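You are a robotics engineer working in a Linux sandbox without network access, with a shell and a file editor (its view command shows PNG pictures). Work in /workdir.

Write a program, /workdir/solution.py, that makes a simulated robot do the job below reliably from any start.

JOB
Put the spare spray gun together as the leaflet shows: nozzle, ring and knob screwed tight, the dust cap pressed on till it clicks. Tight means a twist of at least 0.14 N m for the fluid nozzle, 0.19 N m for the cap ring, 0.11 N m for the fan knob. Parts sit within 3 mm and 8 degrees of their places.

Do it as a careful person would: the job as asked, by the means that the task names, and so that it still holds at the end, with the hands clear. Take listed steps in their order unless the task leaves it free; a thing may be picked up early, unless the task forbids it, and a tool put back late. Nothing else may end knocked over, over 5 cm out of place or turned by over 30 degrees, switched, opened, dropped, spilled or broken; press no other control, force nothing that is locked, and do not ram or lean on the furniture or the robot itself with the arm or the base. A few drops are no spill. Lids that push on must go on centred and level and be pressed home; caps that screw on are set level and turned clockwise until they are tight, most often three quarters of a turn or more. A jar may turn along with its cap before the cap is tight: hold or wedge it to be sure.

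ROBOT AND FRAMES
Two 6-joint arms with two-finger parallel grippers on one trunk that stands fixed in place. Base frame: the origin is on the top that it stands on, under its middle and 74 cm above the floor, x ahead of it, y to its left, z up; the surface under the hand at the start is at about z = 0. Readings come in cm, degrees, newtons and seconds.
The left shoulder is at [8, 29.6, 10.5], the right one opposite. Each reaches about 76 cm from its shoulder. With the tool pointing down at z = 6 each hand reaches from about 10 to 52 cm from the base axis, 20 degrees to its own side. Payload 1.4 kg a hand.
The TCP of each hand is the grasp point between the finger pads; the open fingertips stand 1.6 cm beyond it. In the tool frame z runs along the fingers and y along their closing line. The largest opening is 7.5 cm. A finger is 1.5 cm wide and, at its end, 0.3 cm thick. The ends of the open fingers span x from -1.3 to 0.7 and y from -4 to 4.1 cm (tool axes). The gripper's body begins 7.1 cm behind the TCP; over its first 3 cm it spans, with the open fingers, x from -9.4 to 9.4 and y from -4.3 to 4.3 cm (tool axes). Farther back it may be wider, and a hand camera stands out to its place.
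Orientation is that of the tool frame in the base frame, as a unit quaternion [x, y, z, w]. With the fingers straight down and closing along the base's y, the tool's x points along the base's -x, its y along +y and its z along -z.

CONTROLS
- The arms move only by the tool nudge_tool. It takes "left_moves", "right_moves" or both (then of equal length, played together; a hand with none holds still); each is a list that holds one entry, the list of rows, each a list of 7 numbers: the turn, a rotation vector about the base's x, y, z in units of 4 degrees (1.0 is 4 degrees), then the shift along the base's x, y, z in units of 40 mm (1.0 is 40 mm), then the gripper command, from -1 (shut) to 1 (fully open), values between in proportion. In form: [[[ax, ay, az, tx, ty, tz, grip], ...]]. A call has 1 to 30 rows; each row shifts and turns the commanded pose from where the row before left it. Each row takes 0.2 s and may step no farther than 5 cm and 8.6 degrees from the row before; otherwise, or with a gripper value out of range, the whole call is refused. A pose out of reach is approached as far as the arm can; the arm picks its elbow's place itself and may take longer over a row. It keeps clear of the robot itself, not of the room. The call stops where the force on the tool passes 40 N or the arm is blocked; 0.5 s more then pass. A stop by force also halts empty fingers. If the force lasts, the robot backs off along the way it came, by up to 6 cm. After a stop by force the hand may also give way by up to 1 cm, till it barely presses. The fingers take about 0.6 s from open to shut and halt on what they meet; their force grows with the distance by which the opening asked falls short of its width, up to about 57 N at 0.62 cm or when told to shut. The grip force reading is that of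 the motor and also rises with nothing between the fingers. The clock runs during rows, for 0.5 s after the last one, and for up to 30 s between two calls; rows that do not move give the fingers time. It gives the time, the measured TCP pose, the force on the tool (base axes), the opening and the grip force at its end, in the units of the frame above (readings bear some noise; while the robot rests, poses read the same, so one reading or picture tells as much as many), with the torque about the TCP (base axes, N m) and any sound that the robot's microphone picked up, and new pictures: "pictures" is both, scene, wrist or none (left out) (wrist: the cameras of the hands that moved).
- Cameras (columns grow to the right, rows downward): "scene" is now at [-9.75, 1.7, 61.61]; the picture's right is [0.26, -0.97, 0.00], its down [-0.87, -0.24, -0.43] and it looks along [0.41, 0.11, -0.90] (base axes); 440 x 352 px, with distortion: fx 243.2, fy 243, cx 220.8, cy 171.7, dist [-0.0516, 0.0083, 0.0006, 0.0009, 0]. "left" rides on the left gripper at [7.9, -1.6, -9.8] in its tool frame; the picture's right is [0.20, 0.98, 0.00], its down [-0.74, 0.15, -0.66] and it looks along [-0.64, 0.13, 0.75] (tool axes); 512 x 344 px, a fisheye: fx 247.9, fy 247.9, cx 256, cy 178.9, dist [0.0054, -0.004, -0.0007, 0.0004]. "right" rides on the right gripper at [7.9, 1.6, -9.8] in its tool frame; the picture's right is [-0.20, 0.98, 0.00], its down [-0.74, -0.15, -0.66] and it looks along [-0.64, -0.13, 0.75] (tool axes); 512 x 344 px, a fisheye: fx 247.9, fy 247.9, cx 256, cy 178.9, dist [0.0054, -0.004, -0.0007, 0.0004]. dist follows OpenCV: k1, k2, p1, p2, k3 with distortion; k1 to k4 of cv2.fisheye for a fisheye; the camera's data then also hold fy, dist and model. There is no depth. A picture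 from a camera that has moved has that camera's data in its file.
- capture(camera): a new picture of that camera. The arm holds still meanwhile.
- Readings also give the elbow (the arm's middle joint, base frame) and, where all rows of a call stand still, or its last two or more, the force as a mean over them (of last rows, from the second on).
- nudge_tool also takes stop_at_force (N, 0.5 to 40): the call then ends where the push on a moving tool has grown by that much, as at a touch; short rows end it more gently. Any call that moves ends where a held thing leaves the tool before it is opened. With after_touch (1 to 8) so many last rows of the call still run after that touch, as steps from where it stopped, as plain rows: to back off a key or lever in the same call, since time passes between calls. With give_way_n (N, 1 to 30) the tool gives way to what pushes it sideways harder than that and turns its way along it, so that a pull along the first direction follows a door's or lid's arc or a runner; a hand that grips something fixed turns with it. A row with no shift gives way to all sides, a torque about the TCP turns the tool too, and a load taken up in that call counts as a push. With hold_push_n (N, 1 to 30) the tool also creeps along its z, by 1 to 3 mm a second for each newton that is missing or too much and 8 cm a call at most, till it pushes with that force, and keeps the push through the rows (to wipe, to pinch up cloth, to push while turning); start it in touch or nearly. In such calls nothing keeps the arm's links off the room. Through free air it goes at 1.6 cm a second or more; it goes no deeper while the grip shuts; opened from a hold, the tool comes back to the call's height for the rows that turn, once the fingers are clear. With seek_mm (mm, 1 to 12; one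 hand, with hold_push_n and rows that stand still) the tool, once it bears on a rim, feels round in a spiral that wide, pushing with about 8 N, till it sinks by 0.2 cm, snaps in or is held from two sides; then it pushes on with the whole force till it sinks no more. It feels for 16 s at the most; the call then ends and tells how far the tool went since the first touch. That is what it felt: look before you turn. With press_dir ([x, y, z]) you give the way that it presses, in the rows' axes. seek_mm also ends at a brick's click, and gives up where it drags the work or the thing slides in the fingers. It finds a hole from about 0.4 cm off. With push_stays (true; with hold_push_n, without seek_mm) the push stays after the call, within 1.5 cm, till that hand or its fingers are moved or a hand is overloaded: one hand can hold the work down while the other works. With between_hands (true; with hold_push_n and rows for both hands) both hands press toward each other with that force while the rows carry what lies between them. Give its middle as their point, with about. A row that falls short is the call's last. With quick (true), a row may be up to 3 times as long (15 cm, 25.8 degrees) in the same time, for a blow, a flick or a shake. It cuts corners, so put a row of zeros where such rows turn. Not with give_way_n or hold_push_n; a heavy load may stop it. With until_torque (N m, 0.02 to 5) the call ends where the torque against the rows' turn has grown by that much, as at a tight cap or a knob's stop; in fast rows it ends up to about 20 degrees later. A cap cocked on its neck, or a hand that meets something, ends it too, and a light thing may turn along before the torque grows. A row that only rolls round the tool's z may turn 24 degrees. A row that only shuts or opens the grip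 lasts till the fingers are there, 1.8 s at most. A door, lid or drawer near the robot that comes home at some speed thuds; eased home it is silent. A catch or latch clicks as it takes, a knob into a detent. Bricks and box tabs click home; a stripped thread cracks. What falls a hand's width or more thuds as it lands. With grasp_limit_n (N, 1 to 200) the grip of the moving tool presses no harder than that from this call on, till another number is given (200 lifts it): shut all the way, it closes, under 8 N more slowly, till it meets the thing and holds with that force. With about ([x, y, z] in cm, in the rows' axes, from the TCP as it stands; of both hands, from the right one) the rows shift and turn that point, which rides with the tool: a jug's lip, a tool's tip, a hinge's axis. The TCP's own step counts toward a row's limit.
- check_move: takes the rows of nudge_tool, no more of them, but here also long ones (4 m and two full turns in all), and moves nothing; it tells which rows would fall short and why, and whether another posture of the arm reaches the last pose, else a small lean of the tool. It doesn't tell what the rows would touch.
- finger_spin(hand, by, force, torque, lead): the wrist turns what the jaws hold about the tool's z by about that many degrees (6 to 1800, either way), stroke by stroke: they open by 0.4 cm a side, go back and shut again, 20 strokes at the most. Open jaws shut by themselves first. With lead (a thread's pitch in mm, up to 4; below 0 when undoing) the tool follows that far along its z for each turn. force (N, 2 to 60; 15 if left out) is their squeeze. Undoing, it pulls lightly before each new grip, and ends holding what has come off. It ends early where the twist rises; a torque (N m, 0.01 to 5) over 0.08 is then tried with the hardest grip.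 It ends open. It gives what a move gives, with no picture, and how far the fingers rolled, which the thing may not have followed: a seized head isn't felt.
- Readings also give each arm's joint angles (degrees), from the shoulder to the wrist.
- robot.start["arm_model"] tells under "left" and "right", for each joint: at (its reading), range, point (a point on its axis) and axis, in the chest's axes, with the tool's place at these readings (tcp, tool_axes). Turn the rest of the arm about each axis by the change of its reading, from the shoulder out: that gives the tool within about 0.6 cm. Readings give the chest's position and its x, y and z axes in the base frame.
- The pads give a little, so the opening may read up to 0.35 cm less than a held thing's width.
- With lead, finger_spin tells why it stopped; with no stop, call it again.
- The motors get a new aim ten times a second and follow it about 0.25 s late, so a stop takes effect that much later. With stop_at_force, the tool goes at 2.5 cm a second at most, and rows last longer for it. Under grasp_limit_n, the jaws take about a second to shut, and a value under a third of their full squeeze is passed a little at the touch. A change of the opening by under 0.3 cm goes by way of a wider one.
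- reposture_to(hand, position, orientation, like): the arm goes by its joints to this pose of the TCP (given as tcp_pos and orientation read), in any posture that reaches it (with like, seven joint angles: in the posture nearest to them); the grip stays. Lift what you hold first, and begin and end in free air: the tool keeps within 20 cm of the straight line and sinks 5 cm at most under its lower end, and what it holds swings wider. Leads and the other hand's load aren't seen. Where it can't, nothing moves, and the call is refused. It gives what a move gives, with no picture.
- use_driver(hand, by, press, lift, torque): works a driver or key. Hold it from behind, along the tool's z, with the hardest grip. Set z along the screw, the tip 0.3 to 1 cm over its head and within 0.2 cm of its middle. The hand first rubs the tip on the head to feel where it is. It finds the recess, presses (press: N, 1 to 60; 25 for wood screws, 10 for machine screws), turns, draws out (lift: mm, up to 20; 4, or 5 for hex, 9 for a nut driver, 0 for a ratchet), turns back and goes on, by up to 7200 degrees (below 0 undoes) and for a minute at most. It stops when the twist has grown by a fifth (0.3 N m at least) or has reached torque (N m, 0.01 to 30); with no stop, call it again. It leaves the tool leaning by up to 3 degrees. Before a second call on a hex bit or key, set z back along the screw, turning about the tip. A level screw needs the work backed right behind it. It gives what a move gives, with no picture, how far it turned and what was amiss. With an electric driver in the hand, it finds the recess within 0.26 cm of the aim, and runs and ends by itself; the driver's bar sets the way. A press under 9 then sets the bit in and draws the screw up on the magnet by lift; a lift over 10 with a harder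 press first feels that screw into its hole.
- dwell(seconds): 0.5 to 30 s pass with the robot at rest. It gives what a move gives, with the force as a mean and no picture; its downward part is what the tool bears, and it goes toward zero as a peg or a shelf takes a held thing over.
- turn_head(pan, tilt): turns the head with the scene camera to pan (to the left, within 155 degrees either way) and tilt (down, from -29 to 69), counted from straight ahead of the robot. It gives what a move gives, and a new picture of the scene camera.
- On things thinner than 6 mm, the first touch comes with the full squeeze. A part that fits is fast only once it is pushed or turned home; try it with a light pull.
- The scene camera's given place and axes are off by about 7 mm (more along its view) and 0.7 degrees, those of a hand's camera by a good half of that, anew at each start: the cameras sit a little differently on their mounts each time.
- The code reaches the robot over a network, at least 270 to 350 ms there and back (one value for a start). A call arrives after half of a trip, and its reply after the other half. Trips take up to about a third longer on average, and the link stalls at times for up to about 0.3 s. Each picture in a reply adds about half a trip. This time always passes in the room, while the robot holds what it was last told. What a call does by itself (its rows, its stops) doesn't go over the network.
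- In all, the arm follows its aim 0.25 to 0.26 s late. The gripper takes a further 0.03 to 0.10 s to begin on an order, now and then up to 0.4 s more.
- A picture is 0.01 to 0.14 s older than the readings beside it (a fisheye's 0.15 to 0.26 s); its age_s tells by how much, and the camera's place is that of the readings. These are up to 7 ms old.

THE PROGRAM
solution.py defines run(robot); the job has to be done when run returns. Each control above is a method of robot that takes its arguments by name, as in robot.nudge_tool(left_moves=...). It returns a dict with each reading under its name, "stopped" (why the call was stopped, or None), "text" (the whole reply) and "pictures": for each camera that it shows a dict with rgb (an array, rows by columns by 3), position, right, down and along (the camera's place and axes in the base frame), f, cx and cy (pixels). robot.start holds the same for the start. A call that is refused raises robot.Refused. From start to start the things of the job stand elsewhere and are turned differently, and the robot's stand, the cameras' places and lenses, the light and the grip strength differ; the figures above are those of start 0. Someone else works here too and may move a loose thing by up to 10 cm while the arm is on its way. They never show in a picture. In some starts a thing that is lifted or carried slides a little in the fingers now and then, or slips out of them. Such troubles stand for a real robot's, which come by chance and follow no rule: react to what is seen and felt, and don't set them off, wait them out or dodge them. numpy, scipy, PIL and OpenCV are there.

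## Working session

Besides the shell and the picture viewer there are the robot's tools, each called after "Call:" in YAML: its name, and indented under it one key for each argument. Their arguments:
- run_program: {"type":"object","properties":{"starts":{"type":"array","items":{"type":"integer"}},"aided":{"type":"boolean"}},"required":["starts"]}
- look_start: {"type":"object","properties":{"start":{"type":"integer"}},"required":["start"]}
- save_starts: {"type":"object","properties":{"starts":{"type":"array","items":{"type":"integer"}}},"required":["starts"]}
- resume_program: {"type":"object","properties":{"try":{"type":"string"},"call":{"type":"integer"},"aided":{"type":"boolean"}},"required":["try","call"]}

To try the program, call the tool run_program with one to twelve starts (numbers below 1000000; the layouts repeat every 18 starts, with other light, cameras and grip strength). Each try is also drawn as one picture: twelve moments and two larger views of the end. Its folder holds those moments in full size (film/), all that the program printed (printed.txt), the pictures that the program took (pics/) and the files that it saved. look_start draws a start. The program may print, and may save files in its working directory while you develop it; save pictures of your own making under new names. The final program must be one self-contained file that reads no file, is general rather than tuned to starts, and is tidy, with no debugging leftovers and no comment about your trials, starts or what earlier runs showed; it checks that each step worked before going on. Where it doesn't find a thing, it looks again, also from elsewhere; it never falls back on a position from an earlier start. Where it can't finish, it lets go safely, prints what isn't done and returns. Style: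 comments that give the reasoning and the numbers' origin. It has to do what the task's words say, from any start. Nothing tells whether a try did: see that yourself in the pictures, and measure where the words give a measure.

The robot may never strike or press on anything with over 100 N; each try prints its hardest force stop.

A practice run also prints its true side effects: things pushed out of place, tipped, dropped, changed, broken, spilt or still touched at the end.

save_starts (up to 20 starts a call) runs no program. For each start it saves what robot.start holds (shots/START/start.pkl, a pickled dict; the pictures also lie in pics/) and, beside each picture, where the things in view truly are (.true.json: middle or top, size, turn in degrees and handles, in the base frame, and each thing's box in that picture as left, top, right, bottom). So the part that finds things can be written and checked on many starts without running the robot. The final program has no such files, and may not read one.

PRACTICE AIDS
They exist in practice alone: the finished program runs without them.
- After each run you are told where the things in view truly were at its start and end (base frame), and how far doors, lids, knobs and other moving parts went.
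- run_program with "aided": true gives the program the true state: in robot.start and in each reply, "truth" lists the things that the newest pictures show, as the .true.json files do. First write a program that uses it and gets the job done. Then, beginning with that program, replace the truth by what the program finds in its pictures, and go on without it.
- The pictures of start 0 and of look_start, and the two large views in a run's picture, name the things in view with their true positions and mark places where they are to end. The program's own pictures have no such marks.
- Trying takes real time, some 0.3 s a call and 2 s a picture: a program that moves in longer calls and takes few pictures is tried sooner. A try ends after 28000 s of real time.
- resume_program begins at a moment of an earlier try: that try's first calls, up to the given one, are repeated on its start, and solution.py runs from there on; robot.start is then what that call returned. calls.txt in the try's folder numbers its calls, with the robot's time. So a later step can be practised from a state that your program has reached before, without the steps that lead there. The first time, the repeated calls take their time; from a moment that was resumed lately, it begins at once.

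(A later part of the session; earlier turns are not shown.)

```bash
cd /workdir; cat src/k_job.py
```

```text
# ---------------------------------------------------------------- the job

# The joints' friction adds up to this much (N m) to the twist that is read while a part turns freely.
IDLE_TWIST = 0.14
FULL_SQUEEZE = 200      # a limit this high is none


class Job(Cell):

    def on_gun(self, part, held, z, heading, aside=np.zeros(3)):
        """The tool's pose that brings a part, held so, upright to a height over its place."""
        yaw = heading + 90 - bearing(held[1, :3])
        if part is AIR_CAP:
            yaw -= wrap(yaw - bearing(self.gun[:, 1]), 180)
        return pose(apply(self.gun, part.axis + aside + z * Z), turn(Z * yaw)) @ inv(held)

    def gun_grips(self, part, T, rise):
        return {arm: Grips(arm, part, self.gun @ T, rise, AT_GUN) for arm in self.arms}

    def ways_to_gun(self, part):
        return self.gun_grips(part, part.upright(part.rest), part.clear - part.rest + 0.8)

    # -- getting a part into the hand

    def plan_pick(self, part, T, at_gun):
        """The best (value, arm, heading, pitch); bringing out the other arm has to be worth it."""
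        picks = [(arm, *best_pick(arm, part, T, at_gun[arm], bearing(self.gun[:, 1]))) for arm in self.arms]
        return max(((value * (0.8 if self.folded(arm) else 1), arm, *grip) for arm, value, *grip in picks),
                   key=lambda pick: pick[0])

    def fetch(self, part):
        """Ends with the part in a hand that can put it on the gun; on the way it may be put down and taken anew."""
        for _ in range(6):
            arm = next((arm for arm in self.arms if arm.part), None) or self.pick_up(part)
            if arm.part is part and self.ways_on(arm)[1].any():
                return arm
            self.put_down(arm)
        raise Setback(f"no grip was found that gets the {part.name} to the gun")

    def pick_up(self, part, or_neighbour=True):
        """Finds a loose part and takes it up; or, where another one bars the fingers, that one. Gives the arm."""
        if part not in self.places:
            self.search(part)
        if part in self.doubted:
            self.examine(part)
        spot = self.places[part][:3, 3]
        value, arm, heading, pitch = self.plan_pick(part, self.places[part], self.ways_to_gun(part))
        if not value:
            for other, T in list(self.places.items()):
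                between_them = flat_distance(T[:3, 3], spot) - other.radius - part.radius
                if or_neighbour and other is not part and between_them < 2.5:
                    return self.pick_up(other, False)
            self.miss(part, spot)
            raise Setback(f"the {part.name} seems to lie where no hand can grip it")
        calibrated = arm.calibrated
        self.use(arm)
        if not calibrated:
            return self.pick_up(part, or_neighbour)
        self.take(arm, part, heading, pitch)
        return arm

    def take(self, arm, part, heading, pitch):
        """Comes down round a loose part, looking at it three times on the way, grips it and lifts it."""
        def grip(lift=0.0):
            T = self.places[part]
            return shifted(grip_on(part, T, heading if lies(T) else squared_up(part, T, heading), pitch), lift * Z)

        arm.opening = min(OPEN, part.width + SLACK)
        arm.go(grip(5.5))
        view, planned = self.view(arm.picture(), arm), self.places[part]
        score, T = self.sight_part(view, part, 4)
        shift = flat_distance(apply(T, part.middle), apply(planned, part.middle)) if score else np.inf
        # Right where it was expected a weaker sight will do: it may stand before the leaflet, which is masked out.
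        if score < (0.3 if shift < 1 and part is not NOZZLE else 0.55):
            self.miss(part, planned[:3, 3])
            self.survey(view, 0.9)
            raise Setback(f"the {part.name} is not where it was seen")
        self.note(part, T, score)
        if shift > 2 or angle_between(T[:3, 2], planned[:3, 2]) > 25:
            raise Setback(f"the {part.name} lies otherwise than it seemed")
        for lift in (2.8, 0):
            if room_round(arm, part, arm.postures([grip(4), grip(2), grip()], arm.q), AT_TABLE).min() < 0.1:
                raise Setback(f"there is less room round the {part.name} than it seemed")
            arm.glide(grip(lift))
            view = self.view(arm.picture(), arm)
            score, T = self.sight_part(view, part, 0.6)
            if score < 0.15 and lift:
                raise Setback(f"the {part.name} went out of sight")
            # Between the fingers less of it shows, so a fit that jumps is more likely wrong than the one before.
            before = apply(self.places[part], part.middle)
            if score > 0.55 and flat_distance(apply(T, part.middle), before) < 0.3 + lift / 4:
                self.note(part, T, score)
        arm.settle(grip(), (0.1, 0.1, 0.06), 3)
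        self.doubt(part)        # a grip that fails may tip it over
        self.shut(arm, part, part.squeeze, lean_of(self.places[part]) > 45)
        # The fingers have pulled it into their middle, and turned the nozzle's flats or a lying part to face them.
        T, across = self.places[part], unit(arm.tool[:3, 1] * (1, 1, 0))
        waist, slant = apply(T, Z * part.waist), arm.heading - squared_up(part, T, arm.heading)
        T = about(waist, Z * slant * (abs(slant) < 40)) @ T
        T = shifted(T, across * (across @ (apply(arm.tool, arm.point) - waist)))
        arm.part, arm.held = part, inv(arm.tool) @ T
        self.forget(part)
        self.missed_at[part] = []
        # The first centimetre goes slowly, as a washer has to come off its peg.
        arm.glide(shifted(arm.tool, 1.2 * Z), 0.4, free=False)
        arm.glide(shifted(arm.tool, 3.5 * Z), 1.5)
        self.check_load(arm)
        self.sight_load(arm, arm.picture())

    def shut(self, arm, part, squeeze, lying=False):
        """The pads give by up to 0.35 cm. A lying part may be met at its widest, from corner to corner."""
        def fits():
            return part.width - 0.4 < arm.gap < (np.hypot(2 * part.radius, part.height) if lying else part.width + 0.12)

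        arm.set_fingers(0, grasp_limit_n=squeeze)
        if not fits():
            arm.play([arm.aim] * 3)
        if not fits():
            raise Setback(f"the fingers closed to {arm.gap:.1f} cm on the {part.name}")

    def check_load(self, arm):
        if arm.part and arm.gap < arm.part.width - 0.6:
            part, T, arm.part = arm.part, inv(self.gun) @ arm.tool @ arm.held, None
            if flat_distance(T[:3, 3], part.axis) < 1.5:
                # It may well have dropped onto its place.
                self.set_fitted(part, part.upright(part.mouth, bearing(T[:, 0])))
                self.let_go(arm, part)
                self.inspect(arm, part)
            else:
                self.miss(part, apply(self.gun, T[:3, 3]), fallen=True)
            raise Setback(f"the {part.name} slipped out of the fingers")

    def put_down(self, arm):
        """Puts the load on a free spot from which it is better to take: upright if the hand can turn so far."""
        part, at_gun = arm.part, self.ways_to_gun(arm.part)
        spots = grid((12, 45, 4.0), (-36, 37, 4.0), (0, 1))
        space = self.room.distance(spots, ["table"])
        # Most grips are feasible some 24 cm from an arm's base, with 9 cm of space.
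        suits = ramp(space, 3.5, 9) * np.exp(-((flat_distance(spots, arm.chain.base) - 24) / 16) ** 2)
        grips = [pose(R=hand_axes(0, pitch)) for pitch in range(-55, 66, 5)]
        grips = [shifted(T, -apply(T @ arm.held, part.middle)) for T in grips]
        grips = [shifted(T, -Z * min(part.lowest(T @ arm.held), apply(T, TIP_CORNERS)[:, 2].min())) for T in grips]
        leans = np.array([lean_of(T @ arm.held) for T in grips])
        # Let go with some lean, a part rocks onto its underside or its side; a flat one stays on its side less easily.
        on_side = ramp(leans, 60, 90) * ramp(leans, 90 + min(30, 14 * part.height), 90)
        worth = ramp(leans, 20, 0) + 0.01 * on_side + 1e-6 * ramp(leans, 150, 180)
        best = 0, None, None
        for _ in range(6):
            spot = spots[suits.argmax()]
            suits *= ramp(flat_distance(spots, spot), 0, 14)
            headings = bearing(spot - arm.chain.base) + SWINGS[::2]
            poses = pose(spot) @ spun_round(grips, np.zeros(3), headings)
            values = np.zeros(poses.shape[:2])
            values[worth > 0] = ease(arm, part, poses[worth > 0], 4, ["table"]) * worth[worth > 0, None] * FACING[::2]
            if values.any():
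                goal = poses[np.unravel_index(values.argmax(), values.shape)]
                T = goal @ arm.held
                axis = T[:3, 2] * ((1, 1, 0) if lies(T) else Z)
                T = part.resting(turn(swing(T[:3, 2], axis)) @ T[:3, :3], spot)
                value = (self.plan_pick(part, T, at_gun)[0] + SLANTING / 10) * values.max() ** 0.5
                best = max(best, (value, goal, T), key=lambda option: option[0])
        _, goal, T = best
        if goal is None:
            raise Setback(f"there is no spot to put the {part.name} down")
        arm.go(shifted(goal, 3.5 * Z))
        self.check_load(arm)
        arm.glide(shifted(goal, 0.5 * Z))
        arm.glide(shifted(goal, -0.1 * Z), 0.2, free=False)
        arm.part = None
        self.note(part, T)
        if lean_of(goal @ arm.held) < 8:
            self.trust(part)
        arm.set_fingers(min(OPEN, part.width + SLACK))
        arm.glide(shifted(arm.tool, 4.5 * Z))

    # -- putting it on

    def ways_on(self, arm):
        """Headings, and the ease with which the hand can put its load on the gun at each."""
        part = arm.part
        headings = bearing(apply(self.gun, part.axis) - arm.chain.base) + SWINGS
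        poses = np.array([self.on_gun(part, arm.held, part.rest, heading) for heading in headings])
        # The fingers of a hand that stood a part up, or that leans over backward, do not hold it as the gun needs.
        tips = apply(inv(arm.held), TIP_CORNERS)[:, 2].min()
        fit_to_use = abs(tips - part.tip) < 0.5 and arm.held[0, 2] < 0
        eases = ease(arm, part, poses, part.clear - part.rest + 0.8, AT_GUN)
        return headings, eases * in_view(arm, part, poses) * FACING * fit_to_use

    def aim_at_gun(self, arm):
        """One picture shows both the gun and the load, so the errors of arm and camera drop out."""
        self.check_load(arm)
        self.sight_load(arm, self.look_at_gun(arm))
        if arm.part is DUST_CAP and abs(self.horns_askew()) > 3.5:
            raise Setback("the air cap has turned")

    def put_on(self, arm):
        """Brings the load over its place, looking three times on the way down, and leaves it there."""
        part = arm.part
        headings, eases = self.ways_on(arm)

        def over(z, aside=np.zeros(3)):
            return self.on_gun(part, arm.held, z, headings[eases.argmax()], aside)

        arm.go(over(part.clear + 2))
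        # A dust cap that rubs on the air cap rolls it round, unseen. So where it catches, it is lifted and aimed anew.
        for may_rub in (False, False, False, False, True) if part is DUST_CAP else (True,):
            self.sounds.clear()
            self.aim_at_gun(arm)
            for z in sorted({part.clear + 0.4, part.mouth + 0.4}, reverse=True):
                arm.glide(over(z), 0.6)
                self.aim_at_gun(arm)
                arm.settle(over(z))
            if self.lower(arm, over, may_rub):
                break
            arm.glide(over(part.clear + 2), 0.6)
        self.check_load(arm)
        arm.part = None
        self.set_fitted(part, part.upright(part.rest, bearing((inv(self.gun) @ arm.tool @ arm.held)[:, 0])))
        self.let_go(arm, part)
        self.inspect(arm, part)

    def lower(self, arm, over, may_rub):
        """Sinks the load, and tells whether it got under the last rim; over(z, aside) gives the tool's poses.

        It is led at most 0.8 cm lower than it is, which makes 3 N. Where it catches and may rub, it is led to and fro
        in a widening star (circles would roll the air cap round); friction keeps it some 0.4 cm behind."""
        part, spoke, now = arm.part, 0.0, (arm.tool @ arm.held)[2, 3]
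        while spoke < 1:
            before, z = now, max(now - 0.8, part.rest - 0.4)
            if spoke:
                ends = circle(spoke, 0, 6)[:3] @ turn(Z * CHANCE.uniform(0, 180))
                poses = [over(z, share * end) for end in ends for share in (0.5, 1, 1, 0.3, -0.4, -1, -1, -0.4, 0)]
            else:
                poses = [over(min(before, z + up)) for up in (0.6, 0.4, 0.2, 0)]
            arm.follow(arm.postures(poses, arm.q), free=False)
            now = (arm.tool @ arm.held)[2, 3]
            sank = now < before - 0.25
            # The wider the star that found nothing deeper, the likelier this is the bottom, and misjudged.
            if now < part.past + spoke / 4 and (z < part.rest - 0.3 or not sank):
                return True
            if not (sank or may_rub):
                return False
            spoke = 0.0 if sank else max(spoke + 0.15, 0.3)
        raise Setback(f"the {part.name} caught {now - part.rest:.1f} cm over its place")

    def let_go(self, arm, part):
        """Opens the fingers and rises over the part."""
        arm.relax()
        arm.set_fingers(2 * part.radius + 1.2)
        top = max(self.fitted[part][2, 3] + part.height, part.clear)
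        arm.glide(shifted(arm.tool, Z * max(0, top + 1.2 - apply(arm.tool, TIP_CORNERS)[:, 2].min())))

    def inspect(self, arm, part):
        """Sees how a part sits that lies loose on the gun; bad news are checked from two more sides."""
        spot, seen = apply(self.gun, part.axis + (part.clear + 5) * Z), False
        for side in (None, 45, -45):
            if side is None or self.face(arm, spot, side, 2, 22):
                T = self.sight_fitted(arm, self.look_at_gun(arm), part)
                if T is not None:
                    self.set_fitted(part, T)
                    if self.sits(part):
                        return self.set_fitted(part, part.upright(T[2, 3], bearing(T[:, 0])))
                    seen = True
        if not seen:
            self.set_fitted(part, None)
            self.miss(part, spot, fallen=True)
        raise Setback(f"the {part.name} does not sit as it should" if seen else f"the {part.name} is not on the gun")

    def sits(self, part):
        return self.fitted[part][2, 3] < part.past and lean_of(self.fitted[part]) < 6

    def regrip(self, part):
        """Grips a part on the gun where the hand can turn farthest. Gives arm, grip and range of headings."""
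        options = [(min(span, 130) * leaning ** 0.5 * (0.8 if self.folded(arm) else 1), arm, pitch, stroke)
                   for arm, grips in self.gun_grips(part, self.fitted[part], 3).items()
                   for pitch, leaning, span, stroke in zip(PITCHES, LEANING, grips.spans, grips.strokes)]
        value, arm, pitch, (first, last) = max(options, key=lambda option: option[0])
        if not value:
            raise Setback(f"no hand reaches the {part.name} on the gun")
        if not arm.calibrated:
            self.use(arm)
            return self.regrip(part)
        self.use(arm)
        first, last = first - 3, last + 3
        heading = self.first_heading(part, first) if part.turns and self.sits(part) else (first + last) / 2

        def grip(lift=0.0):
            T = self.gun @ self.fitted[part]
            return shifted(grip_on(part, T, squared_up(part, T, heading), pitch), lift * Z)

        arm.opening = 2 * part.radius + 1.2
        arm.go(grip(max(part.height, part.clear - part.seat) - part.tip + 1.2))
        self.look_at_gun(arm)
        arm.glide(grip())
        self.look_at_gun(arm)
        arm.settle(grip(), (0.07, 0.07, 0.07), 3)
        self.shut(arm, part, part.squeeze)
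        return arm, inv(grip()) @ self.gun @ self.fitted[part], (first, last)

    def first_heading(self, part, limit):
        heading = squared_up(part, self.gun @ self.fitted[part], limit)
        return heading - 60 * (heading > limit + 7)

    def take_off(self, part):
        """Lifts a part that does not sit well off the gun, to put it on anew."""
        arm, _, _ = self.regrip(part)
        arm.part, arm.held = part, inv(arm.tool) @ self.gun @ self.fitted[part]
        self.set_fitted(part, None)
        self.doubt(part)
        self.withdraw(arm)

    def horns_askew(self):
        """The leaflet has the air cap's horns in line with the FAN arm."""
        return wrap(bearing(self.fitted[AIR_CAP][:, 0]) - 90, 180)

    def align_horns(self):
        """Turns the air cap to within 2.5 degrees; the rest of the 8 is for what the later parts drag it round."""
        for _ in range(3):
            if abs(self.horns_askew()) < 2.5:
                return
            self.empty_hands()
            arm, _, _ = self.regrip(AIR_CAP)
            T, angle = self.fitted[AIR_CAP], -np.clip(self.horns_askew(), -25, 25)
            arm.glide(about(self.gun[:3, 3], Z * angle) @ arm.tool, free=False)
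            self.set_fitted(AIR_CAP, AIR_CAP.upright(T[2, 3], bearing(T[:, 0]) + angle))
            self.let_go(arm, AIR_CAP)
            self.look_at_gun(arm)
        if abs(self.horns_askew()) > 3.5:
            raise Setback("the air cap's horns stay askew")

    # -- making it fast

    def twist(self, arm, part, held, first, last, **options):
        """Turns the gripped part clockwise from heading to heading, with 1 N on it. Tells whether that was stopped."""
        before, T = arm.heading, self.fitted[part]
        headings = np.linspace(first, last, int((first - last) / 6) + 2)[1:]
        poses = [self.on_gun(part, held, T[2, 3] - 0.25, heading) for heading in headings]
        stopped = arm.play(arm.aims_for(arm.postures(poses, arm.q)), **options)
        turned = wrap(before - arm.heading - 150) + 150
        z = max(part.seat, T[2, 3] - (part.rest - part.seat) * turned / (360 * part.turns))
        self.set_fitted(part, part.upright(z, bearing(T[:, 0]) - turned))
        return stopped

    def resistance(self, arm, part):
        """The twist (N m) about the part's axis with which it holds the hand back."""
        return (arm.moment + np.cross(arm.tool[:3, 3] - apply(self.gun, part.axis), arm.force) / 100)[2]

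    def tighten(self, arm, part, held, first, last):
        """Turns on in small steps with the hardest grip. Tells whether the twist reached twice what is asked.

        A single reading scatters by 0.1 N m, so the mean of two counts."""
        arm.set_fingers(0, grasp_limit_n=FULL_SQUEEZE)
        twists = [0.0]
        for goal in np.arange(first - 2.5, max(first - 50, last - 5), -2.5):
            self.twist(arm, part, held, goal + 2.5, goal)
            twists.append(self.resistance(arm, part))
            if np.mean(twists[-2:]) > 2 * part.tight + IDLE_TWIST:
                return True
        return False

    def screw(self, part):
        """Runs the part down stroke by stroke, with a grip that slips before it can do harm, and tightens it."""
        arm, held, (first, last) = self.regrip(part)
        turned, thread = 0.0, 360 * part.turns

        def heading():
            return (first + last) / 2 + wrap(arm.heading - (first + last) / 2)

        while turned < thread + 720:
            start = heading()
            stopped = self.twist(arm, part, held, start, last, until_torque=1.3 * part.tight)
            tight = ((stopped or self.resistance(arm, part) > part.tight + IDLE_TWIST)
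                     and self.tighten(arm, part, held, heading(), last))
            turned += max(start - heading(), 15)
            # Before the thread's end it may be the hand that has met something, unless a new stroke stops at once.
            if tight and (turned > thread - 45 or start - heading() < 30):
                break
            arm.opening = 2 * part.radius + 1.2
            back = self.first_heading(part, first)
            headings = np.linspace(heading(), back, int(abs(back - heading()) / 7.5) + 2)[1:]
            arm.follow(arm.postures([self.on_gun(part, held, self.fitted[part][2, 3], h) for h in headings], arm.q))
            self.shut(arm, part, part.squeeze if turned < thread else FULL_SQUEEZE)
        self.let_go(arm, part)
        if tight and turned > thread - 45:
            self.look_at_gun(arm)
            return
        self.inspect(arm, part)
        if not tight and self.fitted[part][2, 3] > part.rest - 0.1:
            self.take_off(part)
        if not tight or self.fitted[part][2, 3] > part.seat + 0.15:
            raise Setback(f"the {part.name} is tight but not down" if tight else f"the {part.name} does not get tight")

    @property
    def clicked(self):
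        """The cap may click while it is only being set down; a pop means that it has come off again."""
        return bool(self.sounds) and self.sounds[-1] != "pop"

    def press(self, part):
        """Presses the part down a little harder each time, till after it has clicked; that takes some 11 N."""
        arm, _, _ = self.regrip(part)
        slack = arm.aim.copy()
        for force in (8, 14, 20, 26, 32):
            clicked_before = self.clicked
            arm.play([*np.linspace(arm.aim, slack + arm.give(-Z * force), 4)[1:]])
            if clicked_before and self.clicked and force > 11:
                break
        self.let_go(arm, part)
        if not self.clicked:
            self.inspect(arm, part)
            if self.fitted[part][2, 3] > (part.rest + part.seat) / 2:
                raise Setback(f"the {part.name} did not click")
        self.set_fitted(part, part.upright(part.seat))

    # -- the whole

    def withdraw(self, arm):
        """Rises straight out of whatever the hand is in, with its load if it has one."""
        if not arm.part and arm.opening == 0:
            arm.set_fingers(min(OPEN, arm.gap + SLACK))
        lifts = np.arange(0, 8.0, 0.5)
        postures, _ = arm.solve(np.array([shifted(arm.tool, lift * Z) for lift in lifts]), arm.q)
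        clear = arm.clearance(postures, ["berth"], 0.0) > 1
        if not clear[0]:
            arm.glide(shifted(arm.tool, Z * lifts[clear.argmax() if clear.any() else -1]), 0.6)

    def complete(self, part):
        if part in self.fitted and not self.sits(part):
            self.take_off(part)
        if part not in self.fitted:
            if part in (RING, DUST_CAP):
                self.align_horns()
            self.put_on(self.fetch(part))
        if part.turns:
            self.screw(part)
        elif part is DUST_CAP:
            self.press(part)
        self.done.append(part)

    def recover(self):
        for arm in self.arms:
            for step in () if self.folded(arm) else (self.feel_load, self.withdraw):
                self.attempt(step, arm)

    def feel_load(self, arm):
        """Rows that stand still give the fingers time to show whether they have lost their load."""
        arm.play([arm.aim] * 3)
        self.check_load(arm)

    def attempt(self, step, *arguments):
        try:
            step(*arguments)
            return True
        except (Setback, self.robot.Refused, np.linalg.LinAlgError) as reason:
            print(reason)
            return False

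    def persist(self, step, *arguments, tries):
        for _ in range(tries):
            if self.attempt(step, *arguments):
                return True
            self.recover()
        return False

    def empty_hands(self):
        for arm in self.arms:
            if arm.part:
                self.put_down(arm)

    def stand_clear(self):
        self.empty_hands()
        for arm in sorted(self.arms, key=self.folded):
            self.fold(arm)

    def work(self):
        if self.persist(self.look_round, tries=3):
            for part in PARTS:
                if not self.persist(self.complete, part, tries=16):
                    break
                print(f"the {part.name} is on")
        self.persist(self.stand_clear, tries=3)
        missing = [part.name for part in PARTS if part not in self.done]
        print("not done: " + ", ".join(missing) if missing else "the gun is put together")


def run(robot):
    Job(robot).work()
```

Call:
run_program:
  starts: [110,104,108,20,7,13]
  aided: true

```text
start 110: the program ran to its end; ended at 1000 s after 510 calls; force stops 0; side effects: none; picture: runs/029_start110/film.png
truly, at the start (base frame, cm): air baffle middle [26.6, 21.1, 2.2], turned -90.0 degrees; nozzle seal middle [26.6, 14.9, 2.0], turned -90.0 degrees; air cap middle [20.2, 6.2, 1.8], turned 96.0 degrees; fluid nozzle middle [40.3, 1.3, 1.1], turned 143.0 degrees; cap ring middle [35.7, -15.1, 1.4], turned -46.0 degrees; dust cap middle [42.0, -33.6, 1.7], turned 75.0 degrees; fan knob middle [40.2, 11.3, 1.1], turned -102.0 degrees; peg board middle [26.6, 18.1, 1.2], turned -90.0 degrees; leaflet middle [61.2, -6.1, 13.3], turned -104.0 degrees; sealed lacquer tin middle [70.5, -49.0, 3.9], turned -130.0 degrees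; painted swatch middle [71.5, 56.0, 0.9], turned -65.0 degrees
truly, at the end (base frame, cm): cap ring middle [30.5, 4.0, 15.4], turned -54.0 degrees; dust cap middle [30.5, 4.0, 18.6], turned -94.0 degrees; fan knob middle [40.2, 11.3, 1.1], turned -102.0 degrees; peg board middle [26.6, 18.1, 1.2], turned -90.0 degrees
time 1000.0 calls 510

start 104: the program ran to its end; ended at 801 s after 400 calls; force stops 0; side effects: none; picture: runs/029_start104/film.png
truly, at the start (base frame, cm): air baffle middle [21.2, 38.1, 2.2], turned -122.0 degrees; air cap middle [31.8, -24.9, 1.8], turned -149.0 degrees; fluid nozzle middle [21.6, 2.9, 1.1], turned 97.0 degrees; cap ring middle [14.7, -4.7, 1.4], turned 160.0 degrees; dust cap middle [33.9, 7.8, 1.7], turned 91.0 degrees; fan knob middle [28.5, 28.4, 1.1], turned -122.0 degrees; leaflet middle [53.5, 22.7, 13.3], turned -88.0 degrees; peg board middle [19.6, 35.6, 1.2], turned -122.0 degrees; sealed lacquer tin middle [65.5, -39.0, 3.9], turned -130.0 degrees
truly, at the end (base frame, cm): cap ring middle [25.5, 14.0, 15.4], turned -144.0 degrees; dust cap middle [25.5, 14.0, 18.7], turned 35.0 degrees; fan knob middle [28.5, 28.4, 1.1], turned -122.0 degrees; peg board middle [19.5, 35.6, 1.2], turned -122.0 degrees; leaflet middle [53.5, 22.7, 13.3], turned -88.0 degrees
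time 800.7 calls 400

start 108: the program ran to its end; ended at 834 s after 386 calls; force stops 0; side effects: none; picture: runs/029_start108/film.png
truly, at the start (base frame, cm): air baffle middle [27.6, 42.6, 2.2], turned -83.0 degrees; nozzle seal middle [28.4, 36.5, 2.0], turned -83.0 degrees; air cap middle [13.0, 15.7, 1.8], turned -116.0 degrees; fluid nozzle middle [39.0, 17.0, 1.1], turned -32.0 degrees; cap ring middle [38.8, -16.4, 1.4], turned 117.0 degrees; dust cap middle [34.2, 3.5, 1.7], turned 67.0 degrees; fan knob middle [25.4, 5.2, 1.1], turned -107.0 degrees; leaflet middle [58.6, 31.2, 13.3], turned -83.0 degrees; peg board middle [28.0, 39.6, 1.2], turned -83.0 degrees; sealed lacquer tin middle [70.5, -34.0, 3.9], turned -130.0 degrees
truly, at the end (base frame, cm): cap ring middle [30.5, 19.0, 15.4], turned 151.0 degrees; dust cap middle [30.5, 19.0, 18.6], turned 22.0 degrees; fan knob middle [25.4, 5.2, 1.1], turned -107.0 degrees; peg board middle [28.0, 39.6, 1.2], turned -83.0 degrees; leaflet middle [58.6, 31.2, 13.3], turned -83.0 degrees
time 833.4 calls 386

start 20: the program ran to its end; ended at 924 s after 459 calls; force stops 0; side effects: none; picture: runs/029_start20/film.png
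truly, at the start (base frame, cm): air baffle middle [26.6, 21.1, 2.2], turned -90.0 degrees; nozzle seal middle [26.6, 14.9, 2.0], turned -90.0 degrees; air cap middle [20.2, 6.2, 1.8], turned 96.0 degrees; fluid nozzle middle [40.3, 1.3, 1.1], turned 143.0 degrees; cap ring middle [35.7, -15.1, 1.4], turned -46.0 degrees; dust cap middle [42.0, -33.6, 1.7], turned 75.0 degrees; fan knob middle [40.2, 11.3, 1.1], turned -102.0 degrees; peg board middle [26.6, 18.1, 1.2], turned -90.0 degrees; leaflet middle [61.2, -6.1, 13.3], turned -104.0 degrees; sealed lacquer tin middle [70.5, -49.0, 3.9], turned -130.0 degrees; painted swatch middle [71.5, 56.0, 0.9], turned -65.0 degrees
truly, at the end (base frame, cm): cap ring middle [30.5, 4.0, 15.4], turned -44.0 degrees; dust cap middle [30.5, 4.0, 18.6], turned -121.0 degrees; fan knob middle [40.2, 11.3, 1.1], turned -102.0 degrees; peg board middle [26.6, 18.2, 1.2], turned -90.0 degrees
time 923.6 calls 459

start 7: the program ran to its end; ended at 906 s after 448 calls; force stops 0; side effects: none; picture: runs/029_start7/film.png
truly, at the start (base frame, cm): air baffle middle [26.2, 27.3, 2.2], turned -81.0 degrees; nozzle seal middle [27.1, 21.2, 2.0], turned -81.0 degrees; air cap middle [42.2, -31.4, 1.8], turned -123.0 degrees; fluid nozzle middle [38.1, 12.1, 1.1], turned -83.0 degrees; cap ring middle [23.7, -19.7, 1.4], turned 97.0 degrees; dust cap middle [15.4, -8.4, 1.7], turned 4.0 degrees; fan knob middle [31.1, -29.7, 1.1], turned 82.0 degrees; peg board middle [26.6, 24.3, 1.2], turned -81.0 degrees; leaflet middle [54.1, 5.8, 13.3], turned -87.0 degrees; sealed lacquer tin middle [65.5, -49.0, 3.9], turned -130.0 degrees; painted swatch middle [66.5, 56.0, 0.9], turned -65.0 degrees
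truly, at the end (base frame, cm): cap ring middle [25.5, 4.0, 15.4], turned 172.0 degrees; dust cap middle [25.5, 4.0, 18.6], turned 39.0 degrees; fan knob middle [31.1, -29.7, 1.1], turned 82.0 degrees; peg board middle [26.6, 24.3, 1.2], turned -81.0 degrees; leaflet middle [54.1, 5.8, 13.3], turned -87.0 degrees
time 905.5 calls 448

start 13: the program ran to its end; ended at 916 s after 460 calls; force stops 0; side effects: none; picture: runs/029_start13/film.png
truly, at the start (base frame, cm): air baffle middle [18.7, 22.6, 2.2], turned -101.0 degrees; air cap middle [37.4, 18.0, 1.8], turned -176.0 degrees; fluid nozzle middle [34.9, 29.4, 1.1], turned 41.0 degrees; cap ring middle [13.9, -1.5, 1.4], turned 165.0 degrees; dust cap middle [21.8, -30.5, 1.7], turned 150.0 degrees; fan knob middle [22.0, 3.4, 1.1], turned -123.0 degrees; leaflet middle [58.9, 20.4, 13.3], turned -82.0 degrees; peg board middle [18.2, 19.7, 1.2], turned -101.0 degrees; sealed lacquer tin middle [70.5, -44.0, 3.9], turned -130.0 degrees
truly, at the end (base frame, cm): cap ring middle [30.5, 9.0, 15.4], turned -170.0 degrees; dust cap middle [30.5, 9.0, 18.6], turned -99.0 degrees; fan knob middle [22.0, 3.4, 1.1], turned -123.0 degrees; peg board middle [18.2, 19.7, 1.2], turned -101.0 degrees; leaflet middle [58.9, 20.4, 13.3], turned -82.0 degrees
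time 915.4 calls 460
```

```bash
cd /workdir; for s in 110 104 108 20 7 13; do echo == $s; cat runs/029_start$s/printed.txt | tail -12; grep -E "CAP |CYCLE" runs/029_start$s/dbg.txt | cut -c1-220; done
```

```text
== 110
time 1000.0 calls 510
[304 664s] CAP True False TRUE [30.5, 4.0, 17.8] foot 16.0 yaw 92.0 tilt 0 -> TRUE [30.5, 4.0, 17.8] foot 16.0 yaw 93.0 tilt 0 | TRUE [30.5, 4.0, 18.7] foot 17.0 yaw 159.0 tilt 1
[308 668s] CYCLE [] TRUE [30.5, 4.0, 17.8] foot 16.0 yaw 93.0 tilt 0
[329 698s] CAP True False TRUE [30.5, 4.0, 17.8] foot 16.0 yaw 93.0 tilt 0 -> TRUE [30.5, 4.0, 17.8] foot 16.0 yaw 94.0 tilt 0 | TRUE [30.5, 4.0, 18.7] foot 17.0 yaw 158.0 tilt 0
[333 702s] CYCLE [] TRUE [30.5, 4.0, 17.8] foot 16.0 yaw 94.0 tilt 0
[353 731s] CAP True False TRUE [30.5, 4.0, 17.8] foot 16.0 yaw 95.0 tilt 0 -> TRUE [30.5, 4.0, 17.8] foot 16.0 yaw 97.0 tilt 1 | TRUE [30.5, 4.1, 18.7] foot 17.0 yaw 157.0 tilt 1
[357 735s] CYCLE [] TRUE [30.5, 4.0, 17.8] foot 16.0 yaw 97.0 tilt 1
[408 834s] CAP True False TRUE [30.5, 4.0, 17.8] foot 16.0 yaw 92.0 tilt 0 -> TRUE [30.5, 4.0, 17.8] foot 16.0 yaw 92.0 tilt 0 | TRUE [30.5, 4.0, 18.7] foot 17.0 yaw -113.0 tilt 0
[412 838s] CYCLE [] TRUE [30.5, 4.0, 17.8] foot 16.0 yaw 92.0 tilt 0
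[432 867s] CAP True False TRUE [30.5, 4.0, 17.8] foot 16.0 yaw 92.0 tilt 0 -> TRUE [30.5, 4.0, 17.8] foot 16.0 yaw 92.0 tilt 1 | TRUE [30.5, 4.0, 18.7] foot 17.0 yaw -113.0 tilt 0
[436 872s] CYCLE [] TRUE [30.5, 4.0, 17.8] foot 16.0 yaw 92.0 tilt 1
[491 972s] CAP True False TRUE [30.5, 4.0, 17.8] foot 16.0 yaw 89.0 tilt 0 -> TRUE [30.5, 4.0, 17.8] foot 16.0 yaw 89.0 tilt 0 | TRUE [30.5, 3.9, 18.7] foot 17.0 yaw -95.0 tilt 0
== 104
time 800.7 calls 400
[312 678s] CAP True False TRUE [25.5, 14.0, 17.8] foot 16.0 yaw -89.0 tilt 0 -> TRUE [25.5, 14.0, 17.8] foot 16.0 yaw -90.0 tilt 0 | TRUE [25.5, 14.0, 18.7] foot 17.0 yaw 35.0 tilt 1
[316 682s] CYCLE [] TRUE [25.5, 14.0, 17.8] foot 16.0 yaw -90.0 tilt 0
[338 718s] CAP True False TRUE [25.5, 14.0, 17.8] foot 16.0 yaw -90.0 tilt 0 -> TRUE [25.5, 14.0, 17.8] foot 16.0 yaw -90.0 tilt 0 | TRUE [25.5, 14.0, 18.7] foot 17.0 yaw 34.0 tilt 0
[342 722s] CYCLE [] TRUE [25.5, 14.0, 17.8] foot 16.0 yaw -90.0 tilt 0
[361 748s] CAP True False TRUE [25.5, 14.0, 17.8] foot 16.0 yaw -90.0 tilt 0 -> TRUE [25.5, 14.0, 17.8] foot 16.0 yaw -90.0 tilt 0 | TRUE [25.5, 14.0, 18.7] foot 17.0 yaw 34.0 tilt 0
[365 752s] CYCLE [] TRUE [25.5, 14.0, 17.8] foot 16.0 yaw -90.0 tilt 0
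[383 777s] CAP True False TRUE [25.5, 14.0, 17.8] foot 16.0 yaw -90.0 tilt 0 -> TRUE [25.5, 14.0, 17.8] foot 16.0 yaw -90.0 tilt 0 | TRUE [25.5, 14.0, 18.7] foot 17.0 yaw 34.0 tilt 0
[387 781s] CYCLE ['snap'] TRUE [25.5, 14.0, 17.8] foot 16.0 yaw -90.0 tilt 0
== 108
time 833.4 calls 386
[322 741s] CAP True False TRUE [30.5, 19.0, 17.8] foot 16.0 yaw -89.0 tilt 1 -> TRUE [30.5, 19.0, 17.8] foot 16.0 yaw -88.0 tilt 0 | TRUE [30.5, 19.0, 18.7] foot 17.0 yaw 21.0 tilt 0
[326 746s] CYCLE [] TRUE [30.5, 19.0, 17.8] foot 16.0 yaw -88.0 tilt 0
[344 773s] CAP True False TRUE [30.5, 19.0, 17.8] foot 16.0 yaw -88.0 tilt 1 -> TRUE [30.5, 19.0, 17.8] foot 16.0 yaw -88.0 tilt 1 | TRUE [30.5, 19.0, 18.7] foot 17.0 yaw 21.0 tilt 0
[348 778s] CYCLE [] TRUE [30.5, 19.0, 17.8] foot 16.0 yaw -88.0 tilt 1
[369 809s] CAP True False TRUE [30.5, 19.0, 17.8] foot 16.0 yaw -88.0 tilt 1 -> TRUE [30.5, 19.0, 17.8] foot 16.0 yaw -85.0 tilt 1 | TRUE [30.5, 19.0, 18.7] foot 17.0 yaw 21.0 tilt 0
[373 813s] CYCLE ['snap'] TRUE [30.5, 19.0, 17.8] foot 16.0 yaw -85.0 tilt 1
== 20
time 923.6 calls 459
[291 656s] CAP True False TRUE [30.5, 4.0, 17.8] foot 16.0 yaw 88.0 tilt 0 -> TRUE [30.5, 4.0, 17.8] foot 16.0 yaw 88.0 tilt 0 | TRUE [30.6, 4.0, 18.7] foot 17.0 yaw 123.0 tilt 0
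[295 660s] CYCLE [] TRUE [30.5, 4.0, 17.8] foot 16.0 yaw 88.0 tilt 0
[348 764s] CAP True False TRUE [30.5, 4.0, 17.8] foot 16.0 yaw 90.0 tilt 0 -> TRUE [30.5, 4.0, 17.8] foot 16.0 yaw 90.0 tilt 0 | TRUE [30.5, 4.0, 18.7] foot 17.0 yaw -121.0 tilt 1
[352 768s] CYCLE [] TRUE [30.5, 4.0, 17.8] foot 16.0 yaw 90.0 tilt 0
[369 794s] CAP True False TRUE [30.5, 4.0, 17.8] foot 16.0 yaw 90.0 tilt 0 -> TRUE [30.5, 4.0, 17.8] foot 16.0 yaw 90.0 tilt 0 | TRUE [30.5, 4.0, 18.7] foot 17.0 yaw -121.0 tilt 0
[373 799s] CYCLE [] TRUE [30.5, 4.0, 17.8] foot 16.0 yaw 90.0 tilt 0
[393 828s] CAP True False TRUE [30.5, 4.0, 17.8] foot 16.0 yaw 90.0 tilt 0 -> TRUE [30.5, 4.0, 17.8] foot 16.0 yaw 90.0 tilt 0 | TRUE [30.6, 3.9, 18.7] foot 16.9 yaw -121.0 tilt 1
[397 832s] CYCLE [] TRUE [30.5, 4.0, 17.8] foot 16.0 yaw 90.0 tilt 0
[416 860s] CAP True False TRUE [30.5, 4.0, 17.8] foot 16.0 yaw 89.0 tilt 0 -> TRUE [30.5, 4.0, 17.8] foot 16.0 yaw 89.0 tilt 0 | TRUE [30.5, 3.9, 18.7] foot 17.0 yaw -121.0 tilt 1
[420 865s] CYCLE [] TRUE [30.5, 4.0, 17.8] foot 16.0 yaw 89.0 tilt 0
[442 897s] CAP True False TRUE [30.5, 4.0, 17.8] foot 16.0 yaw 89.0 tilt 0 -> TRUE [30.5, 4.0, 17.8] foot 16.0 yaw 89.0 tilt 0 | TRUE [30.5, 4.0, 18.7] foot 17.0 yaw -122.0 tilt 0
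[446 901s] CYCLE [] TRUE [30.5, 4.0, 17.8] foot 16.0 yaw 89.0 tilt 0
== 7
time 905.5 calls 448
[312 713s] CAP True False TRUE [25.5, 4.0, 17.8] foot 16.0 yaw -91.0 tilt 0 -> TRUE [25.5, 4.0, 17.8] foot 16.0 yaw -91.0 tilt 0 | TRUE [25.6, 4.0, 18.7] foot 17.0 yaw 37.0 tilt 0
[316 717s] CYCLE [] TRUE [25.5, 4.0, 17.8] foot 16.0 yaw -91.0 tilt 0
[335 745s] CAP True False TRUE [25.5, 4.0, 17.8] foot 16.0 yaw -90.0 tilt 0 -> TRUE [25.5, 4.0, 17.8] foot 16.0 yaw -90.0 tilt 1 | TRUE [25.5, 4.0, 18.7] foot 17.0 yaw 38.0 tilt 0
[339 750s] CYCLE [] TRUE [25.5, 4.0, 17.8] foot 16.0 yaw -90.0 tilt 1
[360 781s] CAP True False TRUE [25.5, 4.0, 17.8] foot 16.0 yaw -90.0 tilt 1 -> TRUE [25.5, 4.0, 17.8] foot 16.0 yaw -90.0 tilt 0 | TRUE [25.5, 4.0, 18.7] foot 17.0 yaw 38.0 tilt 1
[364 786s] CYCLE [] TRUE [25.5, 4.0, 17.8] foot 16.0 yaw -90.0 tilt 0
[383 813s] CAP True False TRUE [25.5, 4.0, 17.8] foot 16.0 yaw -89.0 tilt 0 -> TRUE [25.5, 4.0, 17.8] foot 16.0 yaw -89.0 tilt 1 | TRUE [25.5, 4.0, 18.7] foot 17.0 yaw 39.0 tilt 0
[387 818s] CYCLE [] TRUE [25.5, 4.0, 17.8] foot 16.0 yaw -89.0 tilt 1
[429 876s] CAP True False TRUE [25.5, 4.0, 17.8] foot 16.0 yaw -88.0 tilt 1 -> TRUE [25.5, 4.0, 17.8] foot 16.0 yaw -88.0 tilt 1 | TRUE [25.5, 4.0, 18.7] foot 17.0 yaw 39.0 tilt 1
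== 13
time 915.4 calls 460
[279 629s] CAP True False TRUE [30.5, 9.0, 17.8] foot 16.0 yaw -93.0 tilt 0 -> TRUE [30.5, 9.0, 17.8] foot 16.0 yaw -93.0 tilt 0 | TRUE [30.5, 9.0, 18.7] foot 17.0 yaw -79.0 tilt 0
[283 634s] CYCLE [] TRUE [30.5, 9.0, 17.8] foot 16.0 yaw -93.0 tilt 0
[333 736s] CAP True False TRUE [30.5, 9.0, 17.8] foot 16.0 yaw -92.0 tilt 0 -> TRUE [30.5, 9.0, 17.8] foot 16.0 yaw -92.0 tilt 0 | TRUE [30.5, 9.0, 18.7] foot 17.0 yaw -86.0 tilt 0
[337 740s] CYCLE [] TRUE [30.5, 9.0, 17.8] foot 16.0 yaw -92.0 tilt 0
[361 775s] CAP True False TRUE [30.5, 9.0, 17.8] foot 16.0 yaw -92.0 tilt 0 -> TRUE [30.5, 9.0, 17.8] foot 16.0 yaw -92.0 tilt 0 | TRUE [30.5, 8.9, 18.7] foot 17.0 yaw -88.0 tilt 0
[365 779s] CYCLE [] TRUE [30.5, 9.0, 17.8] foot 16.0 yaw -92.0 tilt 0
[388 812s] CAP True False TRUE [30.5, 9.0, 17.8] foot 16.0 yaw -92.0 tilt 0 -> TRUE [30.5, 9.0, 17.8] foot 16.0 yaw -92.0 tilt 0 | TRUE [30.5, 9.0, 18.7] foot 17.0 yaw -90.0 tilt 0
[392 817s] CYCLE [] TRUE [30.5, 9.0, 17.8] foot 16.0 yaw -92.0 tilt 0
[415 849s] CAP True False TRUE [30.5, 9.0, 17.8] foot 16.0 yaw -92.0 tilt 0 -> TRUE [30.5, 9.0, 17.8] foot 16.0 yaw -92.0 tilt 0 | TRUE [30.5, 8.9, 18.7] foot 17.0 yaw -93.0 tilt 0
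[419 854s] CYCLE [] TRUE [30.5, 9.0, 17.8] foot 16.0 yaw -92.0 tilt 0
[442 888s] CAP True False TRUE [30.5, 9.0, 17.8] foot 16.0 yaw -93.0 tilt 1 -> TRUE [30.5, 9.0, 17.8] foot 16.0 yaw -93.0 tilt 1 | TRUE [30.5, 9.0, 18.7] foot 17.0 yaw -97.0 tilt 0
[446 892s] CYCLE [] TRUE [30.5, 9.0, 17.8] foot 16.0 yaw -93.0 tilt 1
```

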